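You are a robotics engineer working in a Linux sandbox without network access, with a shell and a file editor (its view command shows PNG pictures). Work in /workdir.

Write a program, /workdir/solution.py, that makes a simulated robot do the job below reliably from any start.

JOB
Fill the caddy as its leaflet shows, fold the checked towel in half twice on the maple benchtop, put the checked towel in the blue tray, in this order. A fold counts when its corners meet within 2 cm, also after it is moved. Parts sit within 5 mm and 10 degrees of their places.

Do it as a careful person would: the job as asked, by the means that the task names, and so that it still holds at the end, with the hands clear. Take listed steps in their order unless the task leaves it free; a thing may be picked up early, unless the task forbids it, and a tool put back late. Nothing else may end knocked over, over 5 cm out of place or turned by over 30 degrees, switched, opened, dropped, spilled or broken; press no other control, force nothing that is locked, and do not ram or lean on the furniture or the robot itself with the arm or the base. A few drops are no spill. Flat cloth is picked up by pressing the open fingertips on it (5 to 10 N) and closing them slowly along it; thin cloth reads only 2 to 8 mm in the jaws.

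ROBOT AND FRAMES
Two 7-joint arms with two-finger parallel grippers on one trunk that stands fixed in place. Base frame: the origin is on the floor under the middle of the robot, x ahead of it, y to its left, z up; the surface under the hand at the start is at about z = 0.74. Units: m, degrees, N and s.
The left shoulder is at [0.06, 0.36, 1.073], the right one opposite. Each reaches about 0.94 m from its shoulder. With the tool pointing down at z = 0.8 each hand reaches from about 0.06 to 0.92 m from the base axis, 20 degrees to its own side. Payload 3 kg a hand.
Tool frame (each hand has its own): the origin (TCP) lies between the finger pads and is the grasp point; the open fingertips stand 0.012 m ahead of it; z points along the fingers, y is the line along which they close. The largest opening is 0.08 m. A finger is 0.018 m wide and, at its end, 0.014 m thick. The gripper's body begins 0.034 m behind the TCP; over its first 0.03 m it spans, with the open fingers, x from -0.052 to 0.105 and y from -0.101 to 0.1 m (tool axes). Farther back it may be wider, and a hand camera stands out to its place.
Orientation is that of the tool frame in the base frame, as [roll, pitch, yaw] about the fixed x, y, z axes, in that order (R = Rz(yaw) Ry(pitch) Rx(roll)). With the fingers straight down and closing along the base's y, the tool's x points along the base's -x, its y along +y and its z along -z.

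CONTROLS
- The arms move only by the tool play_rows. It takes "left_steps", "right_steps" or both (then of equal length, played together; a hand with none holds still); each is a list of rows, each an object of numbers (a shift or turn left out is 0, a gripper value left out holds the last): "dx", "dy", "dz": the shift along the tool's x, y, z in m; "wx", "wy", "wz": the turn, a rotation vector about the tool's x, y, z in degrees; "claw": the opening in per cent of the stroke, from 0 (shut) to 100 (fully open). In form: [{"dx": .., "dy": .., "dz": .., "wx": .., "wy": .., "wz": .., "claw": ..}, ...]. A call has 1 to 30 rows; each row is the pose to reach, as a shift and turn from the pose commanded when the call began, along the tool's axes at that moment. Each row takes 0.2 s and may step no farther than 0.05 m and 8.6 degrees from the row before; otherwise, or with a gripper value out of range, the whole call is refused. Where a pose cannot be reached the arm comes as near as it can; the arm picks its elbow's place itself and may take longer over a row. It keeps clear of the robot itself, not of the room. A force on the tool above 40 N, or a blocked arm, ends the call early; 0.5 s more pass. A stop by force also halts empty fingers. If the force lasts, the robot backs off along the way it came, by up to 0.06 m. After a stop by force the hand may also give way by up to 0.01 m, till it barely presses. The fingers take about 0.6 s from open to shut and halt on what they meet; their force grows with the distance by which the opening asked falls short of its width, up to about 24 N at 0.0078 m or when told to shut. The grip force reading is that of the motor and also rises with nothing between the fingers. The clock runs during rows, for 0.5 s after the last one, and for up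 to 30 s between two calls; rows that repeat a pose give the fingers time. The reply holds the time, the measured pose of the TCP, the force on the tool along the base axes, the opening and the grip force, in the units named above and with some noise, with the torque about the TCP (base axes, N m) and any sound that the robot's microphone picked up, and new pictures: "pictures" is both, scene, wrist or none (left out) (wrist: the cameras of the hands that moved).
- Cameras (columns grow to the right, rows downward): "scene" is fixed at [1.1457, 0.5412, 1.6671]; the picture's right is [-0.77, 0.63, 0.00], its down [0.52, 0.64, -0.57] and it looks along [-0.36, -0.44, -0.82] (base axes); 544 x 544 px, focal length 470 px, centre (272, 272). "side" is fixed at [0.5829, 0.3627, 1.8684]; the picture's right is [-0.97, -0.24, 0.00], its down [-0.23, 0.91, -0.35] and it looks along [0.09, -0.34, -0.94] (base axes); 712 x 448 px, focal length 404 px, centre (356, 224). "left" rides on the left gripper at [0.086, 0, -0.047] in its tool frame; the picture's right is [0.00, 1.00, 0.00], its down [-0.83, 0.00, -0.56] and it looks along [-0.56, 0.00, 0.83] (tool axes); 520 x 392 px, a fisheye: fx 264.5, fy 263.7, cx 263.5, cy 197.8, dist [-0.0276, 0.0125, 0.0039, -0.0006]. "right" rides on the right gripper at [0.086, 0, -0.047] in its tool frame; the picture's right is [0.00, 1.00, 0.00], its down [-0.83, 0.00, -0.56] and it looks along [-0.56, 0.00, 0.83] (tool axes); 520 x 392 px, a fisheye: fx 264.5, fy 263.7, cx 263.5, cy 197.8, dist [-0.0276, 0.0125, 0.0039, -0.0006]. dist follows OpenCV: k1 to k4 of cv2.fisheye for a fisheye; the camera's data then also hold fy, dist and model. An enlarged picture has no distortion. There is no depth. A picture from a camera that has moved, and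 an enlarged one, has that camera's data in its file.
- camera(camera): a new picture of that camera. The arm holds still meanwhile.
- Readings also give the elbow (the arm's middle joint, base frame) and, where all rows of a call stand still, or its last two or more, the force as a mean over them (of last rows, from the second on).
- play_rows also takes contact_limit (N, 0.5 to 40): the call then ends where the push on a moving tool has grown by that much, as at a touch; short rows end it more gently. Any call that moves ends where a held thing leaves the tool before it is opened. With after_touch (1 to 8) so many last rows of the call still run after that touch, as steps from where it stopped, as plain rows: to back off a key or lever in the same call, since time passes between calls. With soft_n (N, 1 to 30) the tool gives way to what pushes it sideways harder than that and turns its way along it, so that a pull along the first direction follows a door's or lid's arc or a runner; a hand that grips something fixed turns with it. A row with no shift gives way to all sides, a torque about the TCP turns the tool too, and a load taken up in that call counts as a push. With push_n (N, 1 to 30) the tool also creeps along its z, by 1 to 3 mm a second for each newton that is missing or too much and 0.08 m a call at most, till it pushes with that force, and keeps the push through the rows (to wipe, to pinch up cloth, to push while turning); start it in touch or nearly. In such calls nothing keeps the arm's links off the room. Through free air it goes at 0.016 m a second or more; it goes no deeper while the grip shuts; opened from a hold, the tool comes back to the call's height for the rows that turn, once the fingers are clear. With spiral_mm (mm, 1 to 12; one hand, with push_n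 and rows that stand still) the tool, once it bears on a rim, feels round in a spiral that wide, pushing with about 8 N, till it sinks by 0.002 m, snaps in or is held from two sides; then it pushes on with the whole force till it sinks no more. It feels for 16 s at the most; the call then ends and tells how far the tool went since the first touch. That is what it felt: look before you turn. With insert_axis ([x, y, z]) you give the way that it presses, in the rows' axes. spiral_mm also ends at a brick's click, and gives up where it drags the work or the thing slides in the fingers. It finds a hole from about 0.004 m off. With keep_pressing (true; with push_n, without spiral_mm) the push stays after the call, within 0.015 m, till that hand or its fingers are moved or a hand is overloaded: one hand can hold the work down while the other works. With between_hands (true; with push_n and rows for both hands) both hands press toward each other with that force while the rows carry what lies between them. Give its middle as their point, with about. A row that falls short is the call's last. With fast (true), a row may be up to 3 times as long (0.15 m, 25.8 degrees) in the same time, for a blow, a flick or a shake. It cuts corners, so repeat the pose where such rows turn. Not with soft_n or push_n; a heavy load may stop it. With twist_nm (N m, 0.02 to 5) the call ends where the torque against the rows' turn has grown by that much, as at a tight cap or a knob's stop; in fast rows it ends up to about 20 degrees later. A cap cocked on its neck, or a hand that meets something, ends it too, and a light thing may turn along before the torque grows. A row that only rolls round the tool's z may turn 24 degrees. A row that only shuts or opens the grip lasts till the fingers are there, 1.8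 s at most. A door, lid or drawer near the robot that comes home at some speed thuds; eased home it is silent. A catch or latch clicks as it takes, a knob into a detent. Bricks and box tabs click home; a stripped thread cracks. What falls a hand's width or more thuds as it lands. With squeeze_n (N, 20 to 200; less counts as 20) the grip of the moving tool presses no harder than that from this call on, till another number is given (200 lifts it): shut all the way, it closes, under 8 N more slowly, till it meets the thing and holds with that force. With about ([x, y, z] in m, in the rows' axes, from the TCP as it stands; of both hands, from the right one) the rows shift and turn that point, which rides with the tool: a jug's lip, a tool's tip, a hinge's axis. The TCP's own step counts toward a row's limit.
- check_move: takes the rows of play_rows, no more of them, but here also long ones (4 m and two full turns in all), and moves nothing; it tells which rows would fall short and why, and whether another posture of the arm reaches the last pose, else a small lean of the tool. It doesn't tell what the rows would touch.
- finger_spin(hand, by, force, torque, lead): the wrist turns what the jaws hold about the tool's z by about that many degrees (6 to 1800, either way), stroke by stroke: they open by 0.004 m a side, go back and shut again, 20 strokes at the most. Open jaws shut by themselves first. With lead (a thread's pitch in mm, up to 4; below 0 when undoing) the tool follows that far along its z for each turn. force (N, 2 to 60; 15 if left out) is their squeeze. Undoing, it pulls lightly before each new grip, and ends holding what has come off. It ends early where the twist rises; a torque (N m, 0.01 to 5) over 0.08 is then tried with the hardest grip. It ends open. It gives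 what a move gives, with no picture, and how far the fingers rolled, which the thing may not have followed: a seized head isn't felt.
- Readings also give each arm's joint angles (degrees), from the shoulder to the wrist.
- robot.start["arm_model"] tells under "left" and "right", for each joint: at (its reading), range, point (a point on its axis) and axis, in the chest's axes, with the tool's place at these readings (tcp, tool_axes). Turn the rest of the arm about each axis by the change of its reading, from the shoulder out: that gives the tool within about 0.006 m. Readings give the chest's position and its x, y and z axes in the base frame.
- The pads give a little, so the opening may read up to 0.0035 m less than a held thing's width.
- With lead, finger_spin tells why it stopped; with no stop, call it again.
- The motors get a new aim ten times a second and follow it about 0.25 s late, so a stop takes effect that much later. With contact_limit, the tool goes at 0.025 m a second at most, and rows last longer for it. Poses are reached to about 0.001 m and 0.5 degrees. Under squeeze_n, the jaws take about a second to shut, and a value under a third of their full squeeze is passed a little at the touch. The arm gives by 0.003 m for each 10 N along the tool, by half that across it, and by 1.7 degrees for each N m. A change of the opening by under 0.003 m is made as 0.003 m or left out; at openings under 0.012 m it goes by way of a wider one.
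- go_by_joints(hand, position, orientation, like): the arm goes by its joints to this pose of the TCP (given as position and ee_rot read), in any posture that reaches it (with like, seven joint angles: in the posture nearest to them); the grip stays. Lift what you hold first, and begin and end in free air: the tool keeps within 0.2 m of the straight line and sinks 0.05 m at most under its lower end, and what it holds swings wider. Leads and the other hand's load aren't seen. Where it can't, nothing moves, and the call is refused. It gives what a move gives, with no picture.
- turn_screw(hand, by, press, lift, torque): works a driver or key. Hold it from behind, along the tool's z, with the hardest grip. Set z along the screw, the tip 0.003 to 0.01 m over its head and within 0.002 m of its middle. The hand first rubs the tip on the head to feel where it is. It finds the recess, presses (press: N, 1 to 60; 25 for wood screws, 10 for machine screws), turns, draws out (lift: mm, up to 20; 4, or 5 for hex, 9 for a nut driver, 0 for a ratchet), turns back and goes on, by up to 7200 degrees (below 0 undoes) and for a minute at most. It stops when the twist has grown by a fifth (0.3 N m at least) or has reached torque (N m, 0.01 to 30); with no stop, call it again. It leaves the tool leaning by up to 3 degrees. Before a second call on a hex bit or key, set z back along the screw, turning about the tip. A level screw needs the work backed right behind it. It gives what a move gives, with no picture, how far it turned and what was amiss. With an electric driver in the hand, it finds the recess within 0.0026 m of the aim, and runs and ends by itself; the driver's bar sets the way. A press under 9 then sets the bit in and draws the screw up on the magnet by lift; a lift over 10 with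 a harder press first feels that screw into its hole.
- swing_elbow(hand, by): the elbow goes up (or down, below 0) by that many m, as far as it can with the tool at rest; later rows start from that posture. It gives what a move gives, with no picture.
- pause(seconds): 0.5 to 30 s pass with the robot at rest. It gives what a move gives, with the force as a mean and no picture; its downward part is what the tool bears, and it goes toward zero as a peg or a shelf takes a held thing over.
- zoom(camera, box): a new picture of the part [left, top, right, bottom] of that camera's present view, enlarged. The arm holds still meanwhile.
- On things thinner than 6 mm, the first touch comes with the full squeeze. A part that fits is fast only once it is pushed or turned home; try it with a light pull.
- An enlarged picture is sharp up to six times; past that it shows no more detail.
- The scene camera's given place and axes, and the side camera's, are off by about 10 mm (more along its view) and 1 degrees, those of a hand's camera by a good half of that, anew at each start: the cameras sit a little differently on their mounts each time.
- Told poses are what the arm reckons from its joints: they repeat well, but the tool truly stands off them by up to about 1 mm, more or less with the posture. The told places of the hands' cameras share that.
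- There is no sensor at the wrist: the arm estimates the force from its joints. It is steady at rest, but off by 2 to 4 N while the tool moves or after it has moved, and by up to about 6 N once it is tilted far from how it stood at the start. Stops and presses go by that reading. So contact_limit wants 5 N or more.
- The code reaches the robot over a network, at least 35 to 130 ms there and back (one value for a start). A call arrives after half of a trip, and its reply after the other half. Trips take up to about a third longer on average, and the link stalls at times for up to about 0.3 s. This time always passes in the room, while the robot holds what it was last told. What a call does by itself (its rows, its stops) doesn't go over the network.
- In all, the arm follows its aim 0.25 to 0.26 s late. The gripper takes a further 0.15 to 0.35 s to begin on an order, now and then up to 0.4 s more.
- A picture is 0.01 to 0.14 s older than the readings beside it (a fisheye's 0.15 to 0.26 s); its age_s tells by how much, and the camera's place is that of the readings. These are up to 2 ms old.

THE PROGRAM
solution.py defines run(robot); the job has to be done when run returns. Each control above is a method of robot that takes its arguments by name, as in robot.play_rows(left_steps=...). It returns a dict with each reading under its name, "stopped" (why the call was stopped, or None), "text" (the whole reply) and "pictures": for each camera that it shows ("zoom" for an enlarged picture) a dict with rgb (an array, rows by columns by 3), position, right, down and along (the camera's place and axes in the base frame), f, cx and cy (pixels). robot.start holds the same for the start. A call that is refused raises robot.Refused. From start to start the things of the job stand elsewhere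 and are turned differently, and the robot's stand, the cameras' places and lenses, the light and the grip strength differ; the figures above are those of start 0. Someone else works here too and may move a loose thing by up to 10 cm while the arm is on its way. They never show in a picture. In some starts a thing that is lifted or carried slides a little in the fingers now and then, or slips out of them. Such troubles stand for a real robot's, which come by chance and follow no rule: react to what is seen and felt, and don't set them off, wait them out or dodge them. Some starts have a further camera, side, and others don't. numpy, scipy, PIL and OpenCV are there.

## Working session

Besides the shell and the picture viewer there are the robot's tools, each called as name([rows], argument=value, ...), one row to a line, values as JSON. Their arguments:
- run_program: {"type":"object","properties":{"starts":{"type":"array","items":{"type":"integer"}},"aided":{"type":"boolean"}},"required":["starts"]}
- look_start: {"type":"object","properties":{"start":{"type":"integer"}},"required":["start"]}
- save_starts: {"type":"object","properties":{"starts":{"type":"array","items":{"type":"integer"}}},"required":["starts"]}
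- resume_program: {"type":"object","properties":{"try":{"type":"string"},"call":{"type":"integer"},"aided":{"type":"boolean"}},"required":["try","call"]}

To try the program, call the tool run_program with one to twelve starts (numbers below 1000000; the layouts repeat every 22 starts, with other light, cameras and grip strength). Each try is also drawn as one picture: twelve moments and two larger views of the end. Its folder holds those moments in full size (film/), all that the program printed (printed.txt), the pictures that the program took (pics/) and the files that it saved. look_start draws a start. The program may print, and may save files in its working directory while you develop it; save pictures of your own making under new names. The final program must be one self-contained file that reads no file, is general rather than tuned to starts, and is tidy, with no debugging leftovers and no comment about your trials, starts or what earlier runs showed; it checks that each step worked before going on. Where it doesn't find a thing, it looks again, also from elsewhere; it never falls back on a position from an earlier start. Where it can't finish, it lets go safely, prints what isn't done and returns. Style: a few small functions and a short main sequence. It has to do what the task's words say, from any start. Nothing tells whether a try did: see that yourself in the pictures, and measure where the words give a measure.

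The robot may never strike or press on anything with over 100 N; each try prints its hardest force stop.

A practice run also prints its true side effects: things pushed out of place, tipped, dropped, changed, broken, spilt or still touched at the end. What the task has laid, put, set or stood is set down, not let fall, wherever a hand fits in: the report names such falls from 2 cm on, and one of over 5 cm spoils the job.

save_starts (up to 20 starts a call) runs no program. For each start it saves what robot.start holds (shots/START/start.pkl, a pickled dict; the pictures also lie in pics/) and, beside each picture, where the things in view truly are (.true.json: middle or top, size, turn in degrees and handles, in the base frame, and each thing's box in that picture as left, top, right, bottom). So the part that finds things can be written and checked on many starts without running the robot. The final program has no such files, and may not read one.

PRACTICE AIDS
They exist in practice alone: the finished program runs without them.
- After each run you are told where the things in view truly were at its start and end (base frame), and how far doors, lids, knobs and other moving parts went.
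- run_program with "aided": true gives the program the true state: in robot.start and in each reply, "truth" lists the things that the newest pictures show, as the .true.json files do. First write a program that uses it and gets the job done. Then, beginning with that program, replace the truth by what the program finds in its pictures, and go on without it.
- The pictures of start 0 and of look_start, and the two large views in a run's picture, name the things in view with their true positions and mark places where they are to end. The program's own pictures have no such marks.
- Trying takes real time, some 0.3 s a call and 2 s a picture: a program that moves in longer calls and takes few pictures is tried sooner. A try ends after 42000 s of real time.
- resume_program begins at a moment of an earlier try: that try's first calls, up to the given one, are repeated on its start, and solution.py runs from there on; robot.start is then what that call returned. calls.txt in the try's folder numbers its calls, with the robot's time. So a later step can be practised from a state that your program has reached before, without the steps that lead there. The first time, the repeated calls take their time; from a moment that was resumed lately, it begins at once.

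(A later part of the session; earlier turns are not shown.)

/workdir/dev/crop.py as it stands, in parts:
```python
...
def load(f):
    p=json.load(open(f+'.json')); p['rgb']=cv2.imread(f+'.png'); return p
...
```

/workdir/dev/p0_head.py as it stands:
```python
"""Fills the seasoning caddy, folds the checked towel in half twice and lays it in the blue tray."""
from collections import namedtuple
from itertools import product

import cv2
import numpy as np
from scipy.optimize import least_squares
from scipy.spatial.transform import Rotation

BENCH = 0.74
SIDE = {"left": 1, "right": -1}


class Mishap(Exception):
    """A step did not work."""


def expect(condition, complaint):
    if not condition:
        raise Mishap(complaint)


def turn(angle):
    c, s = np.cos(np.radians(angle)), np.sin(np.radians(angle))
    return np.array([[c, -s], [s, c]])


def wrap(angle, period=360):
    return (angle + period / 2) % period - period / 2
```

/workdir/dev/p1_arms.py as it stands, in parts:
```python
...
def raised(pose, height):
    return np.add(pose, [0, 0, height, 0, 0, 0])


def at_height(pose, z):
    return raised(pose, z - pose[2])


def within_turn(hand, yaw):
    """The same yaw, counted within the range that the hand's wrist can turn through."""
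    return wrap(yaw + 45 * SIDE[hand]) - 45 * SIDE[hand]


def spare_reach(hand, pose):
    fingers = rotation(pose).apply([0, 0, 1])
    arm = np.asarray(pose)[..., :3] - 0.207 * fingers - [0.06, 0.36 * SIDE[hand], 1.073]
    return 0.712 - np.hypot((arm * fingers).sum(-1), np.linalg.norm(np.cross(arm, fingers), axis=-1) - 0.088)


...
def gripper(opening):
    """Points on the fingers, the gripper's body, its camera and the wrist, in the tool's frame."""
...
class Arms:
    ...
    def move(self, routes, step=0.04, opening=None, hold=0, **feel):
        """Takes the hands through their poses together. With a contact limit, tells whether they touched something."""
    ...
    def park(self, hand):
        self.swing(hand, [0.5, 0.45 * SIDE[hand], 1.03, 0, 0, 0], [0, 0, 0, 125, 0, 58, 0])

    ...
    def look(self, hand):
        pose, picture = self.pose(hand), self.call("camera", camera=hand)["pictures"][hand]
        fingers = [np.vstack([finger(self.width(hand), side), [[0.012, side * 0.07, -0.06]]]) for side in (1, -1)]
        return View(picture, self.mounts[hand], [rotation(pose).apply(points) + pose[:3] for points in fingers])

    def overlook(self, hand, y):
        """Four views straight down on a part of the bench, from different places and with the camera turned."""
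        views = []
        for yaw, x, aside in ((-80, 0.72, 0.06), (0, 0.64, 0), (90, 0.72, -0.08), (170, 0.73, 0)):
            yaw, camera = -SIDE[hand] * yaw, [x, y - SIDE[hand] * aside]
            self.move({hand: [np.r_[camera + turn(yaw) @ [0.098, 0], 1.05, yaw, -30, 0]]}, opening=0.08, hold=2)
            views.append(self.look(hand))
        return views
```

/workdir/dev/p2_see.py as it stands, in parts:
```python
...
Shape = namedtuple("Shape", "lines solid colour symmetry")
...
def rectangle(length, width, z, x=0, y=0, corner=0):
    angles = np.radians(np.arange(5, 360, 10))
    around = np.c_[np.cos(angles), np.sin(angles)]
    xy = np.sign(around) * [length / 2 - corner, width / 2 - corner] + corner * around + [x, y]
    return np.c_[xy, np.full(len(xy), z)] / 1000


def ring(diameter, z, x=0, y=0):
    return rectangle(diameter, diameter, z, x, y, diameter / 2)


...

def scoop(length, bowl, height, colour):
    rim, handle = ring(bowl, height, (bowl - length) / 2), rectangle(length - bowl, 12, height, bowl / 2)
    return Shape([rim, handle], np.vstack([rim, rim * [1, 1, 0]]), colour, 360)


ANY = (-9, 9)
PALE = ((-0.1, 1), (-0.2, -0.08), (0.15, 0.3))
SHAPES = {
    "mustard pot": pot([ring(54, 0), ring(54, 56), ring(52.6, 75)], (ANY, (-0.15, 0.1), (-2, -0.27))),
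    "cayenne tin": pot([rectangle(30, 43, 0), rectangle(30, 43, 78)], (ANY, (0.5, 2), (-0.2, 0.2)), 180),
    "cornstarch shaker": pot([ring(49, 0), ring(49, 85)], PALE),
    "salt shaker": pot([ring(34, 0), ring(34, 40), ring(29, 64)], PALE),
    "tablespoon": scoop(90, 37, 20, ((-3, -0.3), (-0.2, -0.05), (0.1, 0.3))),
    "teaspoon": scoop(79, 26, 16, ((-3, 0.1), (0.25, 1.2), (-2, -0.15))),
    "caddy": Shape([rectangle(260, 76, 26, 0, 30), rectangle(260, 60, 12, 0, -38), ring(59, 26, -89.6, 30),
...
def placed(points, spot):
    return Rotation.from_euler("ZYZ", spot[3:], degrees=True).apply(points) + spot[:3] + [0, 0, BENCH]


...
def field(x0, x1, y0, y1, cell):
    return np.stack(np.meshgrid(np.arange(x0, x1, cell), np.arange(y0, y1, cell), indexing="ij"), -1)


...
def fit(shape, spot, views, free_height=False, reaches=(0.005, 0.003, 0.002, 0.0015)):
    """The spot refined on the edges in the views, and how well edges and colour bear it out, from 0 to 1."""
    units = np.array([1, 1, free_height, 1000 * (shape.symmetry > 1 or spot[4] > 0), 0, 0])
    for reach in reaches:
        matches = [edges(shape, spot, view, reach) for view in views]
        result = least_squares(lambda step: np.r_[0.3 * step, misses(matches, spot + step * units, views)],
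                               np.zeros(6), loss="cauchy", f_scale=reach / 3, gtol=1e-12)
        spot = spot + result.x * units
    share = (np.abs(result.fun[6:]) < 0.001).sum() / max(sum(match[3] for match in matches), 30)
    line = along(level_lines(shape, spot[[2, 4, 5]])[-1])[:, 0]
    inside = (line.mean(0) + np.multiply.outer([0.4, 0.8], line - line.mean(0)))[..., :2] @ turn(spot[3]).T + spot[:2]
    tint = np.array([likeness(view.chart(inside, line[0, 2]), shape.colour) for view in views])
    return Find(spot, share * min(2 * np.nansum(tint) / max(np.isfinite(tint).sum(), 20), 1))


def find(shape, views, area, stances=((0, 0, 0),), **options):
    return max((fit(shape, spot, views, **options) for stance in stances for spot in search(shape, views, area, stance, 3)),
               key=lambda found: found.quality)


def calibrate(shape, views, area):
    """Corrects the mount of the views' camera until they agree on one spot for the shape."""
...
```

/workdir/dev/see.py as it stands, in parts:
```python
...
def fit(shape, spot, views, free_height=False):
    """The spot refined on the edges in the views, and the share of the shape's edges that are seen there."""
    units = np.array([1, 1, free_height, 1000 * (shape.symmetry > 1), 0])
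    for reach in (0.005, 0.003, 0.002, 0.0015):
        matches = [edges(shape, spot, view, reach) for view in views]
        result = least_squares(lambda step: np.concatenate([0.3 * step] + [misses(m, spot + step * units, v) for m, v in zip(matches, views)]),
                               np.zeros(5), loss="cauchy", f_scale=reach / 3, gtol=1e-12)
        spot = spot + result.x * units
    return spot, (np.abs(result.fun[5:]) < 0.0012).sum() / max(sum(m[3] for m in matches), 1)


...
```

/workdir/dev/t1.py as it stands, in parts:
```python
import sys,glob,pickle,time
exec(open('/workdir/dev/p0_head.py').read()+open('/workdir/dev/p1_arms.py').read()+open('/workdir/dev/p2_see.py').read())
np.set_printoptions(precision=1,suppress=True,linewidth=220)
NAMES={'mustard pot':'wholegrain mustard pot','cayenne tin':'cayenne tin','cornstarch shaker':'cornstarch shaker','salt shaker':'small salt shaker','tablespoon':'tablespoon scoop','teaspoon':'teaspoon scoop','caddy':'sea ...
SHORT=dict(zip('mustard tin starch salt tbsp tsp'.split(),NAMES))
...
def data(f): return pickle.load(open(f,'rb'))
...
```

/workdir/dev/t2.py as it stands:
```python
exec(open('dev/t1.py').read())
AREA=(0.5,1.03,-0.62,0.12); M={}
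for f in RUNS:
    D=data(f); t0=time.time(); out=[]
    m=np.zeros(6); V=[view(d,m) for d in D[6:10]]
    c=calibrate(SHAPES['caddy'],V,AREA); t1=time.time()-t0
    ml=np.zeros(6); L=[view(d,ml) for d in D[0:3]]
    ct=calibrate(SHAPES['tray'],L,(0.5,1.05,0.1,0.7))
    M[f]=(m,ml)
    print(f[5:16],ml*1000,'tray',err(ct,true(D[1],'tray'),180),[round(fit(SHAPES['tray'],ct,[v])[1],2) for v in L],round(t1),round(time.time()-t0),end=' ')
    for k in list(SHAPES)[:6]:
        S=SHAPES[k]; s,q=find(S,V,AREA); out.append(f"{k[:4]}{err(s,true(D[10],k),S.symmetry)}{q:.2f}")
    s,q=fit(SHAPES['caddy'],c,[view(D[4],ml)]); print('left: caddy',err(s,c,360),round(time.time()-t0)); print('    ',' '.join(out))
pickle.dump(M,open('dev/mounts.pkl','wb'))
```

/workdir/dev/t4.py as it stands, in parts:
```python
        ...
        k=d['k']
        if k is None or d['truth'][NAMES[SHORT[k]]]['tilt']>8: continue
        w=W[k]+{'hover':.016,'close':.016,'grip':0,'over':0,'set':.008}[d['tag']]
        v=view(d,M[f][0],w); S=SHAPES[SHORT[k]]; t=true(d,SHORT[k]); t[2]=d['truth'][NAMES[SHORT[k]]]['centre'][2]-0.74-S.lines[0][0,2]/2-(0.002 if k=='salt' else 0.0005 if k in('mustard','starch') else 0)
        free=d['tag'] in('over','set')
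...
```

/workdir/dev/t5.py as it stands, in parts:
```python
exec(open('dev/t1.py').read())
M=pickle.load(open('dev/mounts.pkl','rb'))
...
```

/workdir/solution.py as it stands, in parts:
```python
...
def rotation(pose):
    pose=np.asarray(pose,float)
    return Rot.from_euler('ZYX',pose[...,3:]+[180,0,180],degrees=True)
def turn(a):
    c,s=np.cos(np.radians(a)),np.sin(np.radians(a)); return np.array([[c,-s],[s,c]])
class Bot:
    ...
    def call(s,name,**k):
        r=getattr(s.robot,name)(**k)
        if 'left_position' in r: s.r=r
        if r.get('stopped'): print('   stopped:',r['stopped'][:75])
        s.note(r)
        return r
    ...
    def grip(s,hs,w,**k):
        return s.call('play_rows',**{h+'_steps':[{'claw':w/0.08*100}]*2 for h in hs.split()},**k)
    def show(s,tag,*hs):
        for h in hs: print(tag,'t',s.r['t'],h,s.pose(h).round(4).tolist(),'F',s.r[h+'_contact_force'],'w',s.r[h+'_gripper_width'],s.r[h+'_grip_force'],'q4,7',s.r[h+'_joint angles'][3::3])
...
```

```bash
cd /workdir; python - <<'EOF'
s=open('dev/p2_see.py').read()
a=s.index('def scoop('); b=s.index('ANY =')
s=s[:a]+'''def scoop(length, bowl, height, colour):
    middle = (bowl - length) / 2
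    lines = [ring(bowl - 3.5, height + 0.5, middle), rectangle(length - bowl, 13, height - 1.5, bowl / 2)]
    return Shape(lines, np.vstack([ring(bowl - 1, z, middle) for z in (0, height)]), colour, 360)


'''+s[b:]
s=s.replace("[ring(54, 0), ring(54, 56), ring(52.6, 75)]","[ring(52, 0), ring(53.5, 56), ring(50.5, 76.5)]").replace("[rectangle(30, 43, 0), rectangle(30, 43, 78)]","[rectangle(29, 42, 0), rectangle(29.6, 42, 78)]")
s=s.replace("[ring(49, 0), ring(49, 85)]","[ring(48, 0), ring(48, 86.5)]").replace("[ring(34, 0), ring(34, 40), ring(29, 64)]","[ring(33.5, 0), ring(34.4, 40), ring(28.7, 66)]")
s=s.replace("spot[[2, 4, 5]])[-1])","spot[[2, 4, 5]])[0])").replace("< 0.001).sum()","< 0.0012).sum()")
s=s.replace("((-3, -0.3), (-0.2, -0.05), (0.1, 0.3))","((-3, -0.3), (-0.2, 0), (0.05, 0.4))").replace("((-3, 0.1), (0.25, 1.2), (-2, -0.15))","((-3, 0.1), (0.25, 1.2), (-2, -0.1))")
open('dev/p2_see.py','w').write(s)
s=open('dev/t4.py').read()
s=s.replace("-S.lines[0][0,2]/2-(0.002 if k=='salt' else 0.0005 if k in('mustard','starch') else 0)","-d['truth'][NAMES[SHORT[k]]]['size'][2]/2").replace("if k is None or","if k is None or d['tag']=='grip' or")
open('dev/t4.py','w').write(s)
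EOF
python dev/t2.py 2>&1 | sed 's/np.float64//g' | grep -v '^04' > /tmp/t2.txt & python dev/t4.py; wait; cat /tmp/t2.txt
```

```text
mustard close  11 mean [ 0.8  0.4  0.   0.  93.4] sd [0.9 0.8 0.  0.  4.1] max [1.6 1.2 0.  0. ] minq [83.1 89.2]
mustard hover  11 mean [-0.2  0.1  0.   0.  93.3] sd [0.5 0.8 0.  0.  1.3] max [0.9 1.2 0.  0. ] minq [91.8 91.8]
mustard over   11 mean [ 0.6  0.1  0.   0.2 55.9] sd [ 1.   0.7  0.   1.2 39.4] max [2.1 1.8 0.  3.1] minq [0. 0.]
mustard seat   11 mean [-0.1  0.5  0.1  0.  76.9] sd [1.1 0.9 0.5 0.  9.3] max [2.2 2.3 0.7 0. ] minq [56.2 66.1]
mustard set    10 mean [ 0.4  0.3  0.  -0.8 87.5] sd [0.7 0.6 0.  1.1 3.2] max [1.7 1.2 0.  2.5] minq [81.  84.2]
salt    close  10 mean [ 1.6  0.   0.   0.  83.8] sd [1.1 0.7 0.  0.  5. ] max [2.4 1.7 0.  0. ] minq [74.8 76.4]
salt    hover  10 mean [-0.3  0.   0.   0.  92.3] sd [0.8 0.7 0.  0.  4. ] max [1.7 1.1 0.  0. ] minq [82.8 90.7]
salt    over   9 mean [ 0.8  0.1  0.   1.4 49.1] sd [ 0.8  0.7  0.   0.8 38.1] max [1.8 1.4 0.  1.3] minq [1.5 4. ]
salt    seat   9 mean [ 0.2  0.5  0.2  0.  51.2] sd [1.  0.7 0.4 0.  8.8] max [1.7 1.  0.5 0. ] minq [37.8 43.1]
salt    set    9 mean [-1.1  0.2  0.   1.4 88.9] sd [1.  0.6 0.  1.  3.4] max [1.8 1.2 0.  2. ] minq [85. 86.]
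starch  close  10 mean [ 0.4  0.1  0.   0.  87.3] sd [1.6 0.6 0.  0.  4.9] max [3.3 1.3 0.  0. ] minq [79.7 81. ]
starch  hover  10 mean [-0.1 -0.5  0.   0.  78.5] sd [ 1.1  0.7  0.   0.  14.3] max [2.4 1.4 0.  0. ] minq [38.6 72.8]
starch  over   9 mean [ 1.2 -0.   0.   0.9 42.5] sd [ 0.9  0.7  0.   0.4 41.7] max [1.9 1.8 0.  0.8] minq [0.6 1.1]
starch  seat   9 mean [ 0.3 -0.   0.1  0.  62.4] sd [0.9 0.7 0.4 0.  4. ] max [2.2 1.4 0.6 0. ] minq [56.  57.6]
starch  set    9 mean [-0.1 -0.1  0.  -0.  87.8] sd [1.1 0.6 0.  0.8 1.6] max [2.1 0.9 0.  1.6] minq [84.8 86.1]
tbsp    close  11 mean [ 1.4 -0.2 -0.2  0.  84.9] sd [1.4 0.7 0.4 0.  7.2] max [2.2 1.1 0.7 0. ] minq [73.7 75.8]
tbsp    hover  11 mean [ 0.2  0.1  0.   0.  87.2] sd [0.7 0.6 0.4 0.  2.3] max [1.8 1.3 0.9 0. ] minq [83.8 85.4]
tbsp    over   10 mean [-1.   0.8  0.5  1.3 83.8] sd [1.5 0.8 0.6 1.2 5.9] max [3.2 1.4 1.2 2.2] minq [72.6 75.8]
tbsp    seat   10 mean [ 0.6  0.4  0.2  0.  54.9] sd [ 0.8  0.6  0.4  0.  15.8] max [1.7 1.4 0.8 0. ] minq [28.3 38.9]
tbsp    set    10 mean [ 1.2  0.4  0.2 -3.9 76.7] sd [1.2 0.5 0.2 2.8 3.3] max [3.  0.8 0.4 6.5] minq [73.1 73.1]
tin     close  10 mean [ 1.1  0.2  0.2  0.  99.3] sd [0.9 0.4 0.6 0.  2. ] max [2.4 0.7 1.3 0. ] minq [93.3 99.3]
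tin     hover  10 mean [ 0.1  0.1  0.   0.  99.6] sd [0.8 0.4 0.4 0.  0.6] max [2.1 0.8 0.8 0. ] minq [98.  99.3]
tin     over   10 mean [ 1.  -0.  -0.2  0.8  0.4] sd [0.7 0.6 0.8 0.5 0.9] max [1.6 1.3 1.5 1. ] minq [0. 0.]
tin     seat   10 mean [ 0.1  0.3  0.2  0.  81.4] sd [0.7 0.7 0.4 0.  2.7] max [1.1 1.4 0.6 0. ] minq [77.3 77.9]
tin     set    10 mean [-1.2 -0.   0.1  2.  81.1] sd [ 0.8  0.7  0.5  0.8 10.1] max [1.6 1.2 1.  1.4] minq [54.4 70.7]
tsp     close  10 mean [ 1.1  0.3  0.1  0.  77.3] sd [0.9 0.6 0.4 0.  8. ] max [2.1 1.2 0.8 0. ] minq [65.6 66.7]
tsp     hover  10 mean [ 0.   0.4 -0.1  0.  78.4] sd [0.7 0.6 0.3 0.  4.7] max [1.8 0.9 0.7 0. ] minq [69.5 73.3]
tsp     over   10 mean [ 3.   0.   0.7 -0.6 72.9] sd [3.8 0.8 0.6 1.3 9. ] max [5.7 1.7 1.3 1.7] minq [52.4 61.5]
tsp     seat   10 mean [ 0.5  0.1  0.2  0.  62.7] sd [ 0.9  0.6  0.4  0.  13.3] max [1.4 1.1 0.7 0. ] minq [42.2 49.3]
tsp     set    10 mean [-2.1  0.6 -0.5  3.4 52.9] sd [2.7 1.  2.2 5.5 5.6] max [5.8 2.3 4.8 8.8] minq [41.9 43. ]
     must[ 0.7 -0.6  0. ]0.81 caye[-0.1 -0.8  1.6]0.84 corn[-0.3 -0.5  0. ]0.77 salt[ 0.3 -0.3  0. ]0.91 tabl[ 0.4 -0.1  0.8]0.75 teas[ 1.5 -0.6  2.8]0.57
     must[0.6 1.1 0. ]0.79 caye[-1.   1.2  0.3]0.73 corn[0.9 0.1 0. ]0.80 salt[-1.2  1.1  0. ]0.73 tabl[ 0.6 -0.3  0.7]0.72 teas[-0.6 -0.4  0.3]0.48
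     must[0.7 0.3 0. ]0.76 caye[-0.6 -0.6 -0.5]0.89 corn[0.6 0.  0. ]0.83 salt[-0.1 -1.   0. ]0.89 tabl[-0.3 -0.7  0.1]0.79 teas[-0.2 -1.1 -1. ]0.52
     must[1.  0.3 0. ]0.85 caye[ 0.3  0.6 -0.3]0.89 corn[ 0.4 -0.2  0. ]0.82 salt[0.1 0.4 0. ]0.95 tabl[ 0.1 -0.   0. ]0.81 teas[ 0.7 -0.3  1.6]0.52
     must[-0.7  0.6  0. ]0.83 caye[-1.6  0.4  0.7]0.88 corn[-0.5 -0.4  0. ]0.76 salt[-0.8 -0.2  0. ]0.91 tabl[-1.6  0.5  1. ]0.81 teas[-0.9  0.6  1.8]0.58
     must[-0.4 -1.9  0. ]0.72 caye[0.3 0.4 0.6]0.89 corn[ 0.2 -1.   0. ]0.70 salt[ 0.  -0.3  0. ]0.80 tabl[-0.5 -0.3 -0. ]0.73 teas[-0.3 -0.7 -1. ]0.55
     must[-0.2 -0.5  0. ]0.84 caye[-0.6  0.  -0.2]0.85 corn[-0.2 -0.9  0. ]0.84 salt[-0.4 -0.2  0. ]0.93 tabl[-0.6 -0.3 -0.1]0.81 teas[ 0.3 -0.2  2.2]0.55
     must[0.5 1.  0. ]0.76 caye[-0.   1.7 -0.9]0.92 corn[-0.9  0.4  0. ]0.88 salt[0.1 0.7 0. ]0.90 tabl[-0.5  1.7  0.1]0.78 teas[-0.4  1.9 -0.3]0.51
     must[0.4 0.6 0. ]0.74 caye[ 0.6 -0.1 -0.5]0.79 corn[-0.7 -0.   0. ]0.78 salt[0.5 0.  0. ]0.86 tabl[0.3 0.6 0.4]0.72 teas[1.  0.9 2. ]0.45
     must[-0.2  0.5  0. ]0.82 caye[ 0.8 -0.2  0.4]0.86 corn[ 0.2 -0.8  0. ]0.83 salt[1.2 0.1 0. ]0.77 tabl[0.1 0.1 0.2]0.75 teas[ 34.6  24.1 105.7]0.43
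```

```bash
cd /workdir
cat > dev/p3_caddy.py <<'EOF'
# Filling the caddy. A grip is a pose told from a spot's place and heading.

SEATS = {"mustard pot": (-0.0896, 0.03), "cayenne tin": (-0.0255, 0.03), "cornstarch shaker": (0.0366, 0.03),
         "salt shaker": (0.1005, 0.03), "tablespoon": (-0.0638, -0.04), "teaspoon": (0.0628, -0.04)}
PARTS_AREA = (0.5, 1.03, -0.7, 0.14)
CLEAR = BENCH + 0.19
Plan = namedtuple("Plan", "pick put goal width")


def seat(spots, name):
    return np.r_[placed(np.r_[SEATS[name], 0], spots["caddy"])[:2], 0.006, spots["caddy"][3], 0, 0]


def seated(spots, name):
    if name not in spots:
        return False
    off = spots[name] - seat(spots, name)
    return np.hypot(*off[:2]) < 0.004 and off[2] < 0.004 and abs(wrap(off[3], SHAPES[name].symmetry)) < 8 and not off[4]


def find_lying(shape, views, last):
    """A toppled pot. Its top is the end that lies away from where its foot was."""
    stances = [(np.ptp(shape.solid[:, twist // 90]) / 2, 90, twist) for twist in range(0, shape.symmetry, 90)]
    spot, quality = find(shape, views, PARTS_AREA, stances)
    axis = turn(spot[3]) @ [shape.solid[:, 2].max(), 0]
    if (spot[:2] + axis / 2 - last[:2]) @ axis < 0:
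        spot = spot + np.r_[axis, 0, 180, 0, 0]
    return Find(spot, quality)


def locate(spots, name, views):
    """Brings the thing's spot up to date, and tells whether it was seen."""
    shape, free = SHAPES[name], name in SEATS
    finds = [fit(shape, spots[name], views, free and not spots[name][4])] if name in spots else []
    if not finds or finds[0].quality < 0.6:
        finds.append(find(shape, views, PARTS_AREA, [(0, 0, 0), (0.012, 0, 0)][:1 + free], free_height=free))
    if name in spots and shape.symmetry < 360 and max(found.quality for found in finds) < 0.6:
        finds.append(find_lying(shape, views, spots[name]))
    spot, quality = max(finds, key=lambda found: found.quality)
    if quality > 0.35:
        spots[name] = spot * [1, 1, spot[2] > 0.0035, 1, 1, 1]
    return quality > 0.35


def confirm(arms, name, spot):
    found = fit(SHAPES[name], spot, [arms.look("right")])
    expect(found.quality > 0.25 + 0.15 * (name != "caddy" and not spot[4]), f"the {name} is not where it should be")
    return found.spot


def gripping(spot, grips):
    poses = np.array(grips, float)
    poses[..., :2] = poses[..., :2] @ turn(spot[3]).T
    poses[..., :4] += spot[:4] + [0, 0, BENCH, 0]
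    poses[..., 3] = within_turn("right", poses[..., 3])
    return poses


def room(points, others):
    """How far the points are from the bench and the other things."""
    gap = points[..., 2] - BENCH + 0.01
    for name, spot in others.items():
        shape = SHAPES[name]
        local = (points - placed(np.zeros(3), spot)) @ Rotation.from_euler("ZYZ", spot[3:], degrees=True).as_matrix()
        for block in shape.lines[:2] if shape.symmetry == 360 else [shape.solid]:
            outside = np.maximum(block.min(0) * [1, 1, 0] - local, local - block.max(0))
            if shape.symmetry == 1:
                outside[..., 0] = np.hypot(local[..., 0], local[..., 1]) - block[:, 0].max()
            gap = np.minimum(gap, outside.max(-1))
    return gap


def ease(poses, opening, others):
    """The margin that each pose leaves to the other things and to the arm's limits."""
    points = gripper(opening) @ rotation(poses).as_matrix().transpose(0, 2, 1) + poses[:, None, :3]
    wrist = poses[:, 3] - np.degrees(np.arctan2(poses[:, 1] + 0.36, poses[:, 0] - 0.06))
    margins = [room(points, others).min(1), 0.8 * spare_reach("right", poses) + 0.004, (150 - np.abs(wrist - 45)) / 300]
    return np.minimum(np.min(margins, 0), 0.012) - 4e-5 * np.abs(poses[:, 4:]).sum(1) - 5e-6 * np.abs(poses[:, 3])


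def next_move(spots, name, others):
    """Where the part goes next, its width in the jaws, and sets of grips to take it and to leave it with."""
    shape, spot = SHAPES[name], spots[name]
    top, leans = shape.solid[:, 2].max(), range(-35, 36, 5)
    if shape.symmetry == 360:
        grips = [[[x, 0, top + 0.004, yaw, 0, roll * (1 if yaw else -1)]]
                 for x, yaw, roll in product((0.005, 0.015, 0.025), (0, 180), (10, 15, 20, 25))]
        return seat(spots, name), 0.012, zip(grips, grips)
    if not spot[4]:
        turns = [range(0, 360, 10)] if shape.symmetry == 1 else [[90], [270]]
        grips = [[[0, 0, top - depth, yaw, lean, 0] for yaw in yaws]
                 for yaws, lean, depth in product(turns, leans, (0.017, 0.013, 0.009))]
        return seat(spots, name), np.ptp(shape.solid[:, 0]), zip(grips, grips)
    width, hold = np.ptp(shape.solid[:, int(spot[5] == 0)]), top - 0.017
    places = np.insert(field(0.64, 0.71, -0.56, -0.22, 0.03).reshape(-1, 2), 2, BENCH + 0.2, 1)
    free = min(places, key=lambda place: -min(np.linalg.norm(place[:2] - other[:2]) - 0.1 * (key == "caddy")
                                              for key, other in others.items()))
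    if np.hypot(*(spot[:2] - free[:2])) < 0.07 and abs(wrap(spot[3] + 90)) < 25:
        return np.r_[spot[:2], 0, spot[3], 0, spot[5]], width, [([[hold, 0, 0.004, 0, 45, 0]], [[0, 0, hold, 0, -45, 0]])]
    grips = [[[top / 2, 0, 0.004, yaw, lean, roll]] for yaw, lean, roll in product((0, 180), leans[2:-2], (-15, 0, 15))]
    return np.r_[free[:2] + [0, 0.03], spot[2], -90, spot[4:]], width, zip(grips, grips)


def plan_move(spots, name):
    others = {key: spot for key, spot in spots.items() if key != name}
    goal, width, choices = next_move(spots, name, others)
    best = -np.inf
    for picks, puts in choices:
        start, end = gripping(spots[name], picks), gripping(goal, puts)
        taking, leaving = ease(start, width + 0.016, others)[:, None], ease(end, width + 0.008, others)
        merit = np.minimum(taking, leaving) + 0.1 * (taking + leaving) - 1e-5 * np.abs(start[:, 3:4] - end[:, 3])
        merit -= 0.4 * picks[0][2]
        if merit.max() > best:
            pick, put = np.unravel_index(merit.argmax(), merit.shape)
            best, plan = merit.max(), Plan(picks[pick], puts[put], goal, width)
    return plan


def holds_part(arms, width):
    return abs(arms.width("right") - width + 0.002) < 0.006


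def pick_up(arms, spots, name, plan):
    arms.move({"right": [at_height(gripping(spots[name], plan.pick), CLEAR)]}, opening=plan.width + 0.016, hold=2)
    spots[name] = confirm(arms, name, spots[name])
    pose = gripping(spots[name], plan.pick)
    arms.move({"right": [raised(pose, 0.04)]}, step=0.02, hold=2)
    expect(np.hypot(*(confirm(arms, name, spots[name]) - spots[name])[:2]) < 0.005, f"the {name} has moved")
    expect(lower(arms, pose, 8) < 0.004, f"something is in the way to the {name}")
    arms.grip(["right"], 0)
    expect(holds_part(arms, plan.width), f"the fingers missed the {name}")
    return pose


def lower(arms, pose, force=6):
    """Goes gently down to the pose, and tells how far above it the hand came to rest."""
    arms.move({"right": [pose]}, step=0.005, contact_limit=force)
    return arms.pose("right")[2] - pose[2]


def carry(arms, pose, width, above):
    here = arms.pose("right")
    level = max(BENCH + 0.105 + pose[2] - BENCH, here[2])
    arms.move({"right": [at_height(here, level)]}, step=0.015)
    arms.move({"right": [at_height(pose, level), raised(pose, above)]}, step=0.025, hold=2)
    expect(holds_part(arms, width), "the part has slipped out")


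def insert(arms, pose):
    """Lowers the held part into its pocket, feeling for it if the part lands on the rim."""
    if lower(arms, raised(pose, -0.005)) > 0.016:
        down = rotation(pose).inv().apply([0, 0, -1]).tolist()
        arms.call("play_rows", right_steps=[{}] * 5, push_n=9, spiral_mm=4, insert_axis=down)
        expect(arms.pose("right")[2] < pose[2] + 0.011, "the part does not go into its pocket")


def let_go(arms, width):
    arms.grip(["right"], min(width + 0.008, 0.08))
    arms.move({"right": [at_height(arms.pose("right"), CLEAR)]}, step=0.02, hold=2)


def move_part(arms, spots, name):
    """Takes the part to its pocket; a toppled one is first laid ready and stood up, one move at a time."""
    plan, into_caddy = plan_move(spots, name), not spots[name][4]
    taken, goal = pick_up(arms, spots, name, plan), plan.goal
    try:
        carry(arms, gripping(goal, plan.put), plan.width, 0.035)
        if into_caddy:
            spots["caddy"] = confirm(arms, "caddy", spots["caddy"])
            goal = seat(spots, name)
            arms.move({"right": [raised(gripping(goal, plan.put), 0.032)]}, hold=1)
            insert(arms, gripping(goal, plan.put))
        else:
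            lower(arms, raised(gripping(goal, plan.put), -0.005))
    except Mishap:
        spots[name][:2] += arms.pose("right")[:2] - taken[:2]
        arms.grip(["right"], 0)
        if holds_part(arms, plan.width):
            carry(arms, taken, plan.width, 0.035)
            lower(arms, raised(taken, -0.005))
        raise
    spots[name] = goal
    let_go(arms, plan.width)
    spots[name] = confirm(arms, name, goal)


def fill_caddy(arms):
    spots = {}
    for attempt in range(14):
        views = arms.overlook("right", -0.28 + (0, 0, 0.08, -0.12)[attempt % 4])
        if "caddy" not in spots:
            spots["caddy"] = calibrate(SHAPES["caddy"], views, PARTS_AREA)
        seen = [name for name in ("caddy", *SEATS) if locate(spots, name, views)]
        loose = [name for name in SEATS if name not in seen or not seated(spots, name)]
        if not loose:
            return
        try:
            for name in loose:
                expect("caddy" in seen and name in seen, f"the caddy or the {name} was not seen")
                move_part(arms, spots, name)
                if not seated(spots, name):
                    break
        except Mishap as mishap:
            print(f"Looking again: {mishap}.")
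            let_go(arms, arms.width("right"))
    raise Mishap("not in the caddy: " + ", ".join(loose))


EOF
cat > dev/dbg.py <<'EOF'
# ---------------- development logging ----------------
import pickle, time, functools
np.set_printoptions(precision=3, suppress=True, linewidth=200)
LOG, TRUTH, T0 = [], {}, time.time()
NAMES={'mustard pot':'wholegrain mustard pot','cayenne tin':'cayenne tin','cornstarch shaker':'cornstarch shaker','salt shaker':'small salt shaker','tablespoon':'tablespoon scoop','teaspoon':'teaspoon scoop','caddy':'seasoning caddy','tray':'blue tray'}
NOTE = open('note.txt', 'w')
def note(*a):
    print(*a, file=NOTE, flush=True)
_call = Arms.call
def _logged(self, control, **k):
    import sys
    r = _call(self, control, **k)
    self.n = getattr(self, 'n', 0) + 1
    global ARMS; ARMS = self
    tr = r.get('truth') or []
    for t in (tr['things'] if isinstance(tr, dict) else tr): TRUTH[t['name']] = t
    who = []; f = sys._getframe(1)
    while f and len(who) < 6:
        if f.f_code.co_name not in ('wrapped', 'move', 'look', '<listcomp>', '<dictcomp>', '<genexpr>'): who.append(f.f_code.co_name)
        f = f.f_back
    if control == 'camera':
        h = k['camera']
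        LOG.append(dict(n=self.n, tag=who[0], who=who, cam=h, view=r['pictures'][h], truth=dict(TRUTH), pos=self.reading[h+'_position'], rot=self.reading[h+'_ee_rot'], width=self.width(h), mount=self.mounts[h], reading={a: b for a, b in self.reading.items() if a not in ('pictures', 'truth', 'text')}))
        note(self.n, 'look', len(LOG) - 1, h, who[:2])
    elif r.get('stopped') or 'spiral_mm' in k or 'push_n' in k:
        note(self.n, r['t'], who[:2], (r.get('stopped') or '')[:110], r['text'][:400] if 'spiral_mm' in k else '')
    return r
Arms.call = _logged
def trace(name, show):
    inner = globals()[name]
    def wrapped(*a, **k):
        try: r = inner(*a, **k)
        except Mishap as m:
            note('   !!', name, m); raise
        note('  ', name, *show(r, *a)); return r
    globals()[name] = wrapped
def versus(name, s):
    t = TRUTH.get(NAMES[name])
    if not t or s is None: return ''
    c = placed(np.array([0, 0, t['size'][2] / 2]), s)
    return 'err', ((c - t['centre']) * 1000).round(1).tolist(), round(wrap(s[3] - t['yaw'], SHAPES[name].symmetry), 1), t['tilt']
_fit = fit
def fit(*a, **k):
    global LASTQ
    r = _fit(*a, **k); LASTQ = round(r.quality, 2); return r
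trace('locate', lambda r, spots, name, views: (name, r, spots.get(name), round(_fit(SHAPES[name], spots[name], views).quality, 2) if name in spots else '', *versus(name, spots.get(name))))
trace('confirm', lambda r, arms, name, spot: (name, LASTQ, ((r - spot)[:4] * [1000, 1000, 1000, 1]).round(1), *versus(name, r)))
trace('plan_move', lambda r, spots, name: (name, gripping(spots[name], r.pick), gripping(r.goal, r.put)))
trace('lower', lambda r, arms, *a: (round(r * 1000, 1), arms.width('right')))
def logged_run(job):
    def run(robot):
        try: job(robot)
        finally:
            pickle.dump(LOG, open('data.pkl', 'wb')); print('real', round(time.time() - T0), 'sim', ARMS.reading['t'])
    return run
EOF
cat > dev/x1.py <<'EOF'
@logged_run
def run(robot):
    arms = Arms(robot)
    arms.park("right"); arms.park("left")
    fill_caddy(arms)
EOF
cat > dev/mk.sh <<'EOF'
#!/bin/bash
# mk.sh [x-file]: no argument = final program; else logging + that experiment
cd /workdir/dev
if [ -z "$1" ]; then cat p[0-9]_*.py > ../solution.py; else cat p[0-9]_*.py dbg.py "$@" > ../solution.py; fi
python -c "import ast;ast.parse(open('../solution.py').read())"; wc -l ../solution.py
EOF
chmod +x dev/mk.sh; dev/mk.sh x1.py
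```

```text
637 ../solution.py
```

run_program(starts=[10,19], aided=true)

```text
start 10: the program crashed; ended at 13 s after 7 calls; force stops 0; side effects: none; picture: runs/043_start10/film.png
truly, at the start (base frame, m): seasoning caddy middle [0.854, -0.351, 0.753], turned -99.0 degrees; wholegrain mustard pot middle [0.697, -0.291, 0.778], turned -103.0 degrees; cayenne tin middle [0.721, -0.172, 0.779], turned -51.0 degrees; cornstarch shaker middle [0.711, -0.374, 0.783], turned -102.0 degrees; small salt shaker middle [0.793, -0.12, 0.774], turned -110.0 degrees; tablespoon scoop middle [0.61, -0.28, 0.75], turned -79.0 degrees; teaspoon scoop middle [0.629, -0.079, 0.748], turned -57.0 degrees; checked towel middle [0.767, 0.066, 0.745], its own corners [[0.588, 0.21, 0.744], [0.809, 0.107, 0.763], [0.916, -0.11, 0.741], [0.9, 0.207, 0.741]], 65% lying open; maple benchtop top [0.93, 0.0, 0.74], turned -90.0 degrees; linen tray top [0.713, 0.406, 0.744], turned -87.0 degrees; blue tray middle [0.713, 0.406, 0.75], turned -87.0 degrees
truly, at the end (base frame, m): seasoning caddy middle [0.854, -0.351, 0.753], turned -99.0 degrees; wholegrain mustard pot middle [0.697, -0.291, 0.778], turned -103.0 degrees; cayenne tin middle [0.721, -0.172, 0.779], turned -51.0 degrees; cornstarch shaker middle [0.711, -0.374, 0.783], turned -102.0 degrees; small salt shaker middle [0.793, -0.12, 0.774], turned -110.0 degrees; tablespoon scoop middle [0.61, -0.28, 0.75], turned -79.0 degrees; teaspoon scoop middle [0.629, -0.079, 0.748], turned -57.0 degrees; checked towel middle [0.767, 0.066, 0.745], its own corners [[0.588, 0.21, 0.744], [0.809, 0.107, 0.763], [0.916, -0.11, 0.741], [0.9, 0.207, 0.741]], 65% lying open; maple benchtop top [0.93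, 0.0, 0.74], turned -90.0 degrees; linen tray top [0.713, 0.406, 0.744], turned -87.0 degrees; blue tray middle [0.713, 0.406, 0.75], turned -87.0 degrees
real 12 sim 12.7
Traceback (most recent call last):
  File "solution.py", line 629, in run
    try: job(robot)
         ~~~^^^^^^^
  File "solution.py", line 637, in run
    fill_caddy(arms)
    ~~~~~~~~~~^^^^^^
  File "solution.py", line 559, in fill_caddy
    views = arms.overlook("right", -0.28 + (0, 0, 0.08, -0.12)[attempt % 4])
  File "solution.py", line 143, in overlook
    self.move({hand: [np.r_[camera + turn(yaw) @ [0.098, 0], 1.05, yaw, -30, 0]]}, opening=0.08, hold=2)
    ~~~~~~~~~^^^^^^^^^^^^^^^^^^^^^^^^^^^^^^^^^^^^^^^^^^^^^^^^^^^^^^^^^^^^^^^^^^^^^^^^^^^^^^^^^^^^^^^^^^^
  File "solution.py", line 118, in move
    expect(np.linalg.norm(self.pose(hand)[:3] - path[-1, :3]) < 0.015, f"the {hand} hand fell short")
    ~~~~~~^^^^^^^^^^^^^^^^^^^^^^^^^^^^^^^^^^^^^^^^^^^^^^^^^^^^^^^^^^^^^^^^^^^^^^^^^^^^^^^^^^^^^^^^^^^
  File "solution.py", line 20, in expect
    raise Mishap(complaint)
<run_path>.Mishap: the right hand fell short

start 19: the program crashed; ended at 13 s after 7 calls; force stops 0; side effects: none; picture: runs/043_start19/film.png
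truly, at the start (base frame, m): seasoning caddy middle [0.85, -0.266, 0.753], turned -93.0 degrees; wholegrain mustard pot middle [0.712, -0.295, 0.778], turned -80.0 degrees; cayenne tin middle [0.715, -0.047, 0.779], turned -79.0 degrees; cornstarch shaker middle [0.774, -0.456, 0.783], turned -119.0 degrees; small salt shaker middle [0.722, -0.211, 0.774], turned -109.0 degrees; tablespoon scoop middle [0.595, -0.321, 0.75], turned -104.0 degrees; teaspoon scoop middle [0.583, -0.145, 0.748], turned -92.0 degrees; checked towel middle [0.767, 0.066, 0.745], its own corners [[0.588, 0.21, 0.744], [0.809, 0.107, 0.763], [0.916, -0.11, 0.741], [0.9, 0.207, 0.741]], 65% lying open; maple benchtop top [0.93, 0.0, 0.74], turned -90.0 degrees; linen tray top [0.731, 0.391, 0.744], turned -117.0 degrees; blue tray middle [0.731, 0.391, 0.75], turned -117.0 degrees
truly, at the end (base frame, m): seasoning caddy middle [0.85, -0.266, 0.753], turned -93.0 degrees; wholegrain mustard pot middle [0.712, -0.295, 0.778], turned -80.0 degrees; cayenne tin middle [0.715, -0.047, 0.779], turned -79.0 degrees; cornstarch shaker middle [0.774, -0.456, 0.783], turned -119.0 degrees; small salt shaker middle [0.722, -0.211, 0.774], turned -109.0 degrees; tablespoon scoop middle [0.595, -0.321, 0.75], turned -104.0 degrees; teaspoon scoop middle [0.583, -0.145, 0.748], turned -92.0 degrees; checked towel middle [0.767, 0.066, 0.745], its own corners [[0.588, 0.21, 0.744], [0.809, 0.107, 0.763], [0.916, -0.11, 0.741], [0.9, 0.207, 0.741]], 65% lying open; maple benchtop top [0.93, 0.0, 0.74], turned -90.0 degrees; linen tray top [0.731, 0.391, 0.744], turned -117.0 degrees; blue tray middle [0.731, 0.391, 0.75], turned -117.0 degrees; seasoning leaflet middle [1.093, -0.174, 0.873],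 turned -82.0 degrees
real 11 sim 13.2
Traceback (most recent call last):
  File "solution.py", line 629, in run
    try: job(robot)
         ~~~^^^^^^^
  File "solution.py", line 637, in run
    fill_caddy(arms)
    ~~~~~~~~~~^^^^^^
  File "solution.py", line 559, in fill_caddy
    views = arms.overlook("right", -0.28 + (0, 0, 0.08, -0.12)[attempt % 4])
  File "solution.py", line 143, in overlook
    self.move({hand: [np.r_[camera + turn(yaw) @ [0.098, 0], 1.05, yaw, -30, 0]]}, opening=0.08, hold=2)
    ~~~~~~~~~^^^^^^^^^^^^^^^^^^^^^^^^^^^^^^^^^^^^^^^^^^^^^^^^^^^^^^^^^^^^^^^^^^^^^^^^^^^^^^^^^^^^^^^^^^^
  File "solution.py", line 118, in move
    expect(np.linalg.norm(self.pose(hand)[:3] - path[-1, :3]) < 0.015, f"the {hand} hand fell short")
    ~~~~~~^^^^^^^^^^^^^^^^^^^^^^^^^^^^^^^^^^^^^^^^^^^^^^^^^^^^^^^^^^^^^^^^^^^^^^^^^^^^^^^^^^^^^^^^^^^
  File "solution.py", line 20, in expect
    raise Mishap(complaint)
<run_path>.Mishap: the right hand fell short
```

```bash
cd /workdir; cut -c1-260 runs/043_start10/calls.txt; ls runs/043_start10; cat dev/kin.py | head -60; python - <<'EOF'
import pickle
for d in pickle.load(open('runs/043_start10/data.pkl','rb')): print(d['pos'],d['rot'],d['reading']['right_joint angles'],d['reading']['right_elbow'])
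EOF
```

```text
1 2.1 s go_by_joints
2 4.6 s go_by_joints
3 9.3 s play_rows
4 9.3 s camera
5 11.9 s play_rows
6 11.9 s camera
7 12.7 s play_rows
calls.txt
data.pkl
film
film.png
note.txt
pics
printed.txt
solution.py
import numpy as np, pickle
from scipy.spatial.transform import Rotation as Rot
from scipy.optimize import least_squares
S=pickle.load(open('/workdir/shots/0/start.pkl','rb'))
def fk(h,q,links=False):
    m=S['arm_model'][h]; R=np.eye(3); t=np.zeros(3); pts=[]
    for a,p,q0,qi in zip(m['axis'],m['point'],m['at'],q):
        pts.append(R@p+t+S['chest position'])
        Ri=Rot.from_rotvec(np.array(a)/np.linalg.norm(a)*np.radians(qi-q0)).as_matrix()
        t=t+R@(np.array(p)-Ri@p); R=R@Ri
    out=R@m['tcp']+t+S['chest position'], R@np.array(m['tool_axes']).T
    return out+(pts,) if links else out
def tool(yaw=0,tilt=0):
    return Rot.from_euler('ZY',[yaw,180-tilt],degrees=True).as_matrix()
def ik(h,p,R,q0=None):
    m=S['arm_model'][h]; lo,hi=np.array(m['range']).T
    q0=np.array(m['at'] if q0 is None else q0,float)
    def res(q):
        P,Q=fk(h,q); return np.r_[(P-p)*1000,Rot.from_matrix(Q@R.T).as_rotvec()*300,(q-q0)*0.002]
    s=least_squares(res,q0,bounds=(lo,hi)); return s.x,np.linalg.norm(s.fun[:6])
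if __name__=='__main__':
    print(tool(0,30).round(2))
    for tilt in (0,10,15,20,25,30,35,40):
        row=[]
        for z in (0.752,0.82,0.92):
          for y in (-0.36,-0.2,-0.1,0):
            lo,hi=0.6,1.1
            for _ in range(8):
                x=(lo+hi)/2; q,e=ik('right',np.array([x,y,z]),tool(0,tilt))
                if e<1 and q[3]>35: lo=x
                else: hi=x
            row.append(round(lo,3))
        print(tilt,row)
[0.7363, -0.3161, 1.0493] [180.0, -30.1, 100.0] [-9.5, 28.7, 7.1, 83.4, 26.5, 77.0, 68.8] [0.2821, -0.387, 1.3109]
[0.735, -0.2906, 1.0499] [179.9, -29.9, 157.1] [-1.4, 62.2, 11.3, 22.6, 4.9, 122.0, 30.8] [0.3778, -0.352, 1.1489]
```

```bash
cd /workdir
python - <<'EOF'
s=open('dev/p1_arms.py').read()
a=s.index('        for yaw, x, aside in'); b=s.index('            views.append')
s=s[:a]+'''        for x, yaw, pitch in ((0.7, -80, -30), (0.645, 0, -20), (0.695, 90, -30), (0.74, 170, -30)):
            self.move({hand: [[x, y, 0.98, -SIDE[hand] * yaw, pitch, 0]]}, opening=0.08, hold=2)
'''+s[b:]
open('dev/p1_arms.py','w').write(s)
s=open('dev/p3_caddy.py').read()
s=s.replace("[([[hold, 0, 0.004, 0, 45, 0]], [[0, 0, hold, 0, -45, 0]])]","[([[hold, 0, 0.004, 0, -45, 0]], [[0, 0, hold, 0, 45, 0]])]")
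open('dev/p3_caddy.py','w').write(s)
exec(open('dev/t1.py').read())
for y in(-.28,-.2,-.4): print([round(1000*spare_reach('right',[x,y,.98,a,p,0])) for x,a,p in((0.7, -80, -30), (0.645, 0, -20), (0.695, 90, -30), (0.74, 170, -30))])
EOF
dev/mk.sh x1.py
```

```text
[134, 119, 130, 201]
[133, 106, 103, 184]
[117, 123, 155, 208]
636 ../solution.py
```

run_program(starts=[10,19], aided=true)

```text
start 10: the program ran to its end; ended at 241 s after 112 calls; force stops 0; side effects: none; picture: runs/044_start10/film.png
truly, at the start (base frame, m): seasoning caddy middle [0.854, -0.351, 0.753], turned -99.0 degrees; wholegrain mustard pot middle [0.697, -0.291, 0.778], turned -103.0 degrees; cayenne tin middle [0.721, -0.172, 0.779], turned -51.0 degrees; cornstarch shaker middle [0.711, -0.374, 0.783], turned -102.0 degrees; small salt shaker middle [0.793, -0.12, 0.774], turned -110.0 degrees; tablespoon scoop middle [0.61, -0.28, 0.75], turned -79.0 degrees; teaspoon scoop middle [0.629, -0.079, 0.748], turned -57.0 degrees; checked towel middle [0.767, 0.066, 0.745], its own corners [[0.588, 0.21, 0.744], [0.809, 0.107, 0.763], [0.916, -0.11, 0.741], [0.9, 0.207, 0.741]], 65% lying open; maple benchtop top [0.93, 0.0, 0.74], turned -90.0 degrees; linen tray top [0.713, 0.406, 0.744], turned -87.0 degrees; blue tray middle [0.713, 0.406, 0.75], turned -87.0 degrees
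truly, at the end (base frame, m): seasoning caddy middle [0.85, -0.35, 0.753], turned -100.0 degrees; wholegrain mustard pot middle [0.895, -0.267, 0.784], turned -82.0 degrees; cayenne tin middle [0.885, -0.331, 0.785], turned 80.0 degrees; cornstarch shaker middle [0.873, -0.391, 0.789], turned -97.0 degrees; small salt shaker middle [0.862, -0.455, 0.78], turned -110.0 degrees; tablespoon scoop middle [0.822, -0.28, 0.756], turned -100.0 degrees; teaspoon scoop middle [0.799, -0.405, 0.754], turned -99.0 degrees; checked towel middle [0.767, 0.066, 0.745], its own corners [[0.588, 0.21, 0.744], [0.809, 0.107, 0.763], [0.916, -0.11, 0.741], [0.9, 0.207, 0.741]], 65% lying open; maple benchtop top [0.93, 0.0, 0.74], turned -90.0 degrees; linen tray top [0.713, 0.406, 0.744], turned -87.0 degrees; blue tray middle [0.713, 0.406, 0.75], turned -87.0 degrees; seasoning leaflet middle [1.152, -0.312, 0.873], turned -74.0 degrees
real 279 sim 240.6

start 19: the program ran to its end; ended at 204 s after 104 calls; force stops 0; side effects: none; picture: runs/044_start19/film.png
truly, at the start (base frame, m): seasoning caddy middle [0.85, -0.266, 0.753], turned -93.0 degrees; wholegrain mustard pot middle [0.712, -0.295, 0.778], turned -80.0 degrees; cayenne tin middle [0.715, -0.047, 0.779], turned -79.0 degrees; cornstarch shaker middle [0.774, -0.456, 0.783], turned -119.0 degrees; small salt shaker middle [0.722, -0.211, 0.774], turned -109.0 degrees; tablespoon scoop middle [0.595, -0.321, 0.75], turned -104.0 degrees; teaspoon scoop middle [0.583, -0.145, 0.748], turned -92.0 degrees; checked towel middle [0.767, 0.066, 0.745], its own corners [[0.588, 0.21, 0.744], [0.809, 0.107, 0.763], [0.916, -0.11, 0.741], [0.9, 0.207, 0.741]], 65% lying open; maple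 benchtop top [0.93, 0.0, 0.74], turned -90.0 degrees; linen tray top [0.731, 0.391, 0.744], turned -117.0 degrees; blue tray middle [0.731, 0.391, 0.75], turned -117.0 degrees
truly, at the end (base frame, m): seasoning caddy middle [0.848, -0.266, 0.753], turned -94.0 degrees; wholegrain mustard pot middle [0.885, -0.178, 0.784], turned -84.0 degrees; cayenne tin middle [0.881, -0.243, 0.785], turned 86.0 degrees; cornstarch shaker middle [0.875, -0.304, 0.789], turned -121.0 degrees; small salt shaker middle [0.872, -0.368, 0.78], turned -112.0 degrees; tablespoon scoop middle [0.813, -0.2, 0.756], turned -92.0 degrees; teaspoon scoop middle [0.805, -0.327, 0.754], turned -94.0 degrees; checked towel middle [0.767, 0.066, 0.745], its own corners [[0.588, 0.21, 0.744], [0.809, 0.107, 0.763], [0.916, -0.11, 0.741], [0.9, 0.207, 0.741]], 65% lying open; maple benchtop top [0.93, 0.0, 0.74], turned -90.0 degrees; linen tray top [0.731, 0.391, 0.744], turned -117.0 degrees; blue tray middle [0.731, 0.391, 0.75], turned -117.0 degrees; seasoning leaflet middle [1.093, -0.174, 0.873], turned -82.0 degrees
real 240 sim 204.0
```

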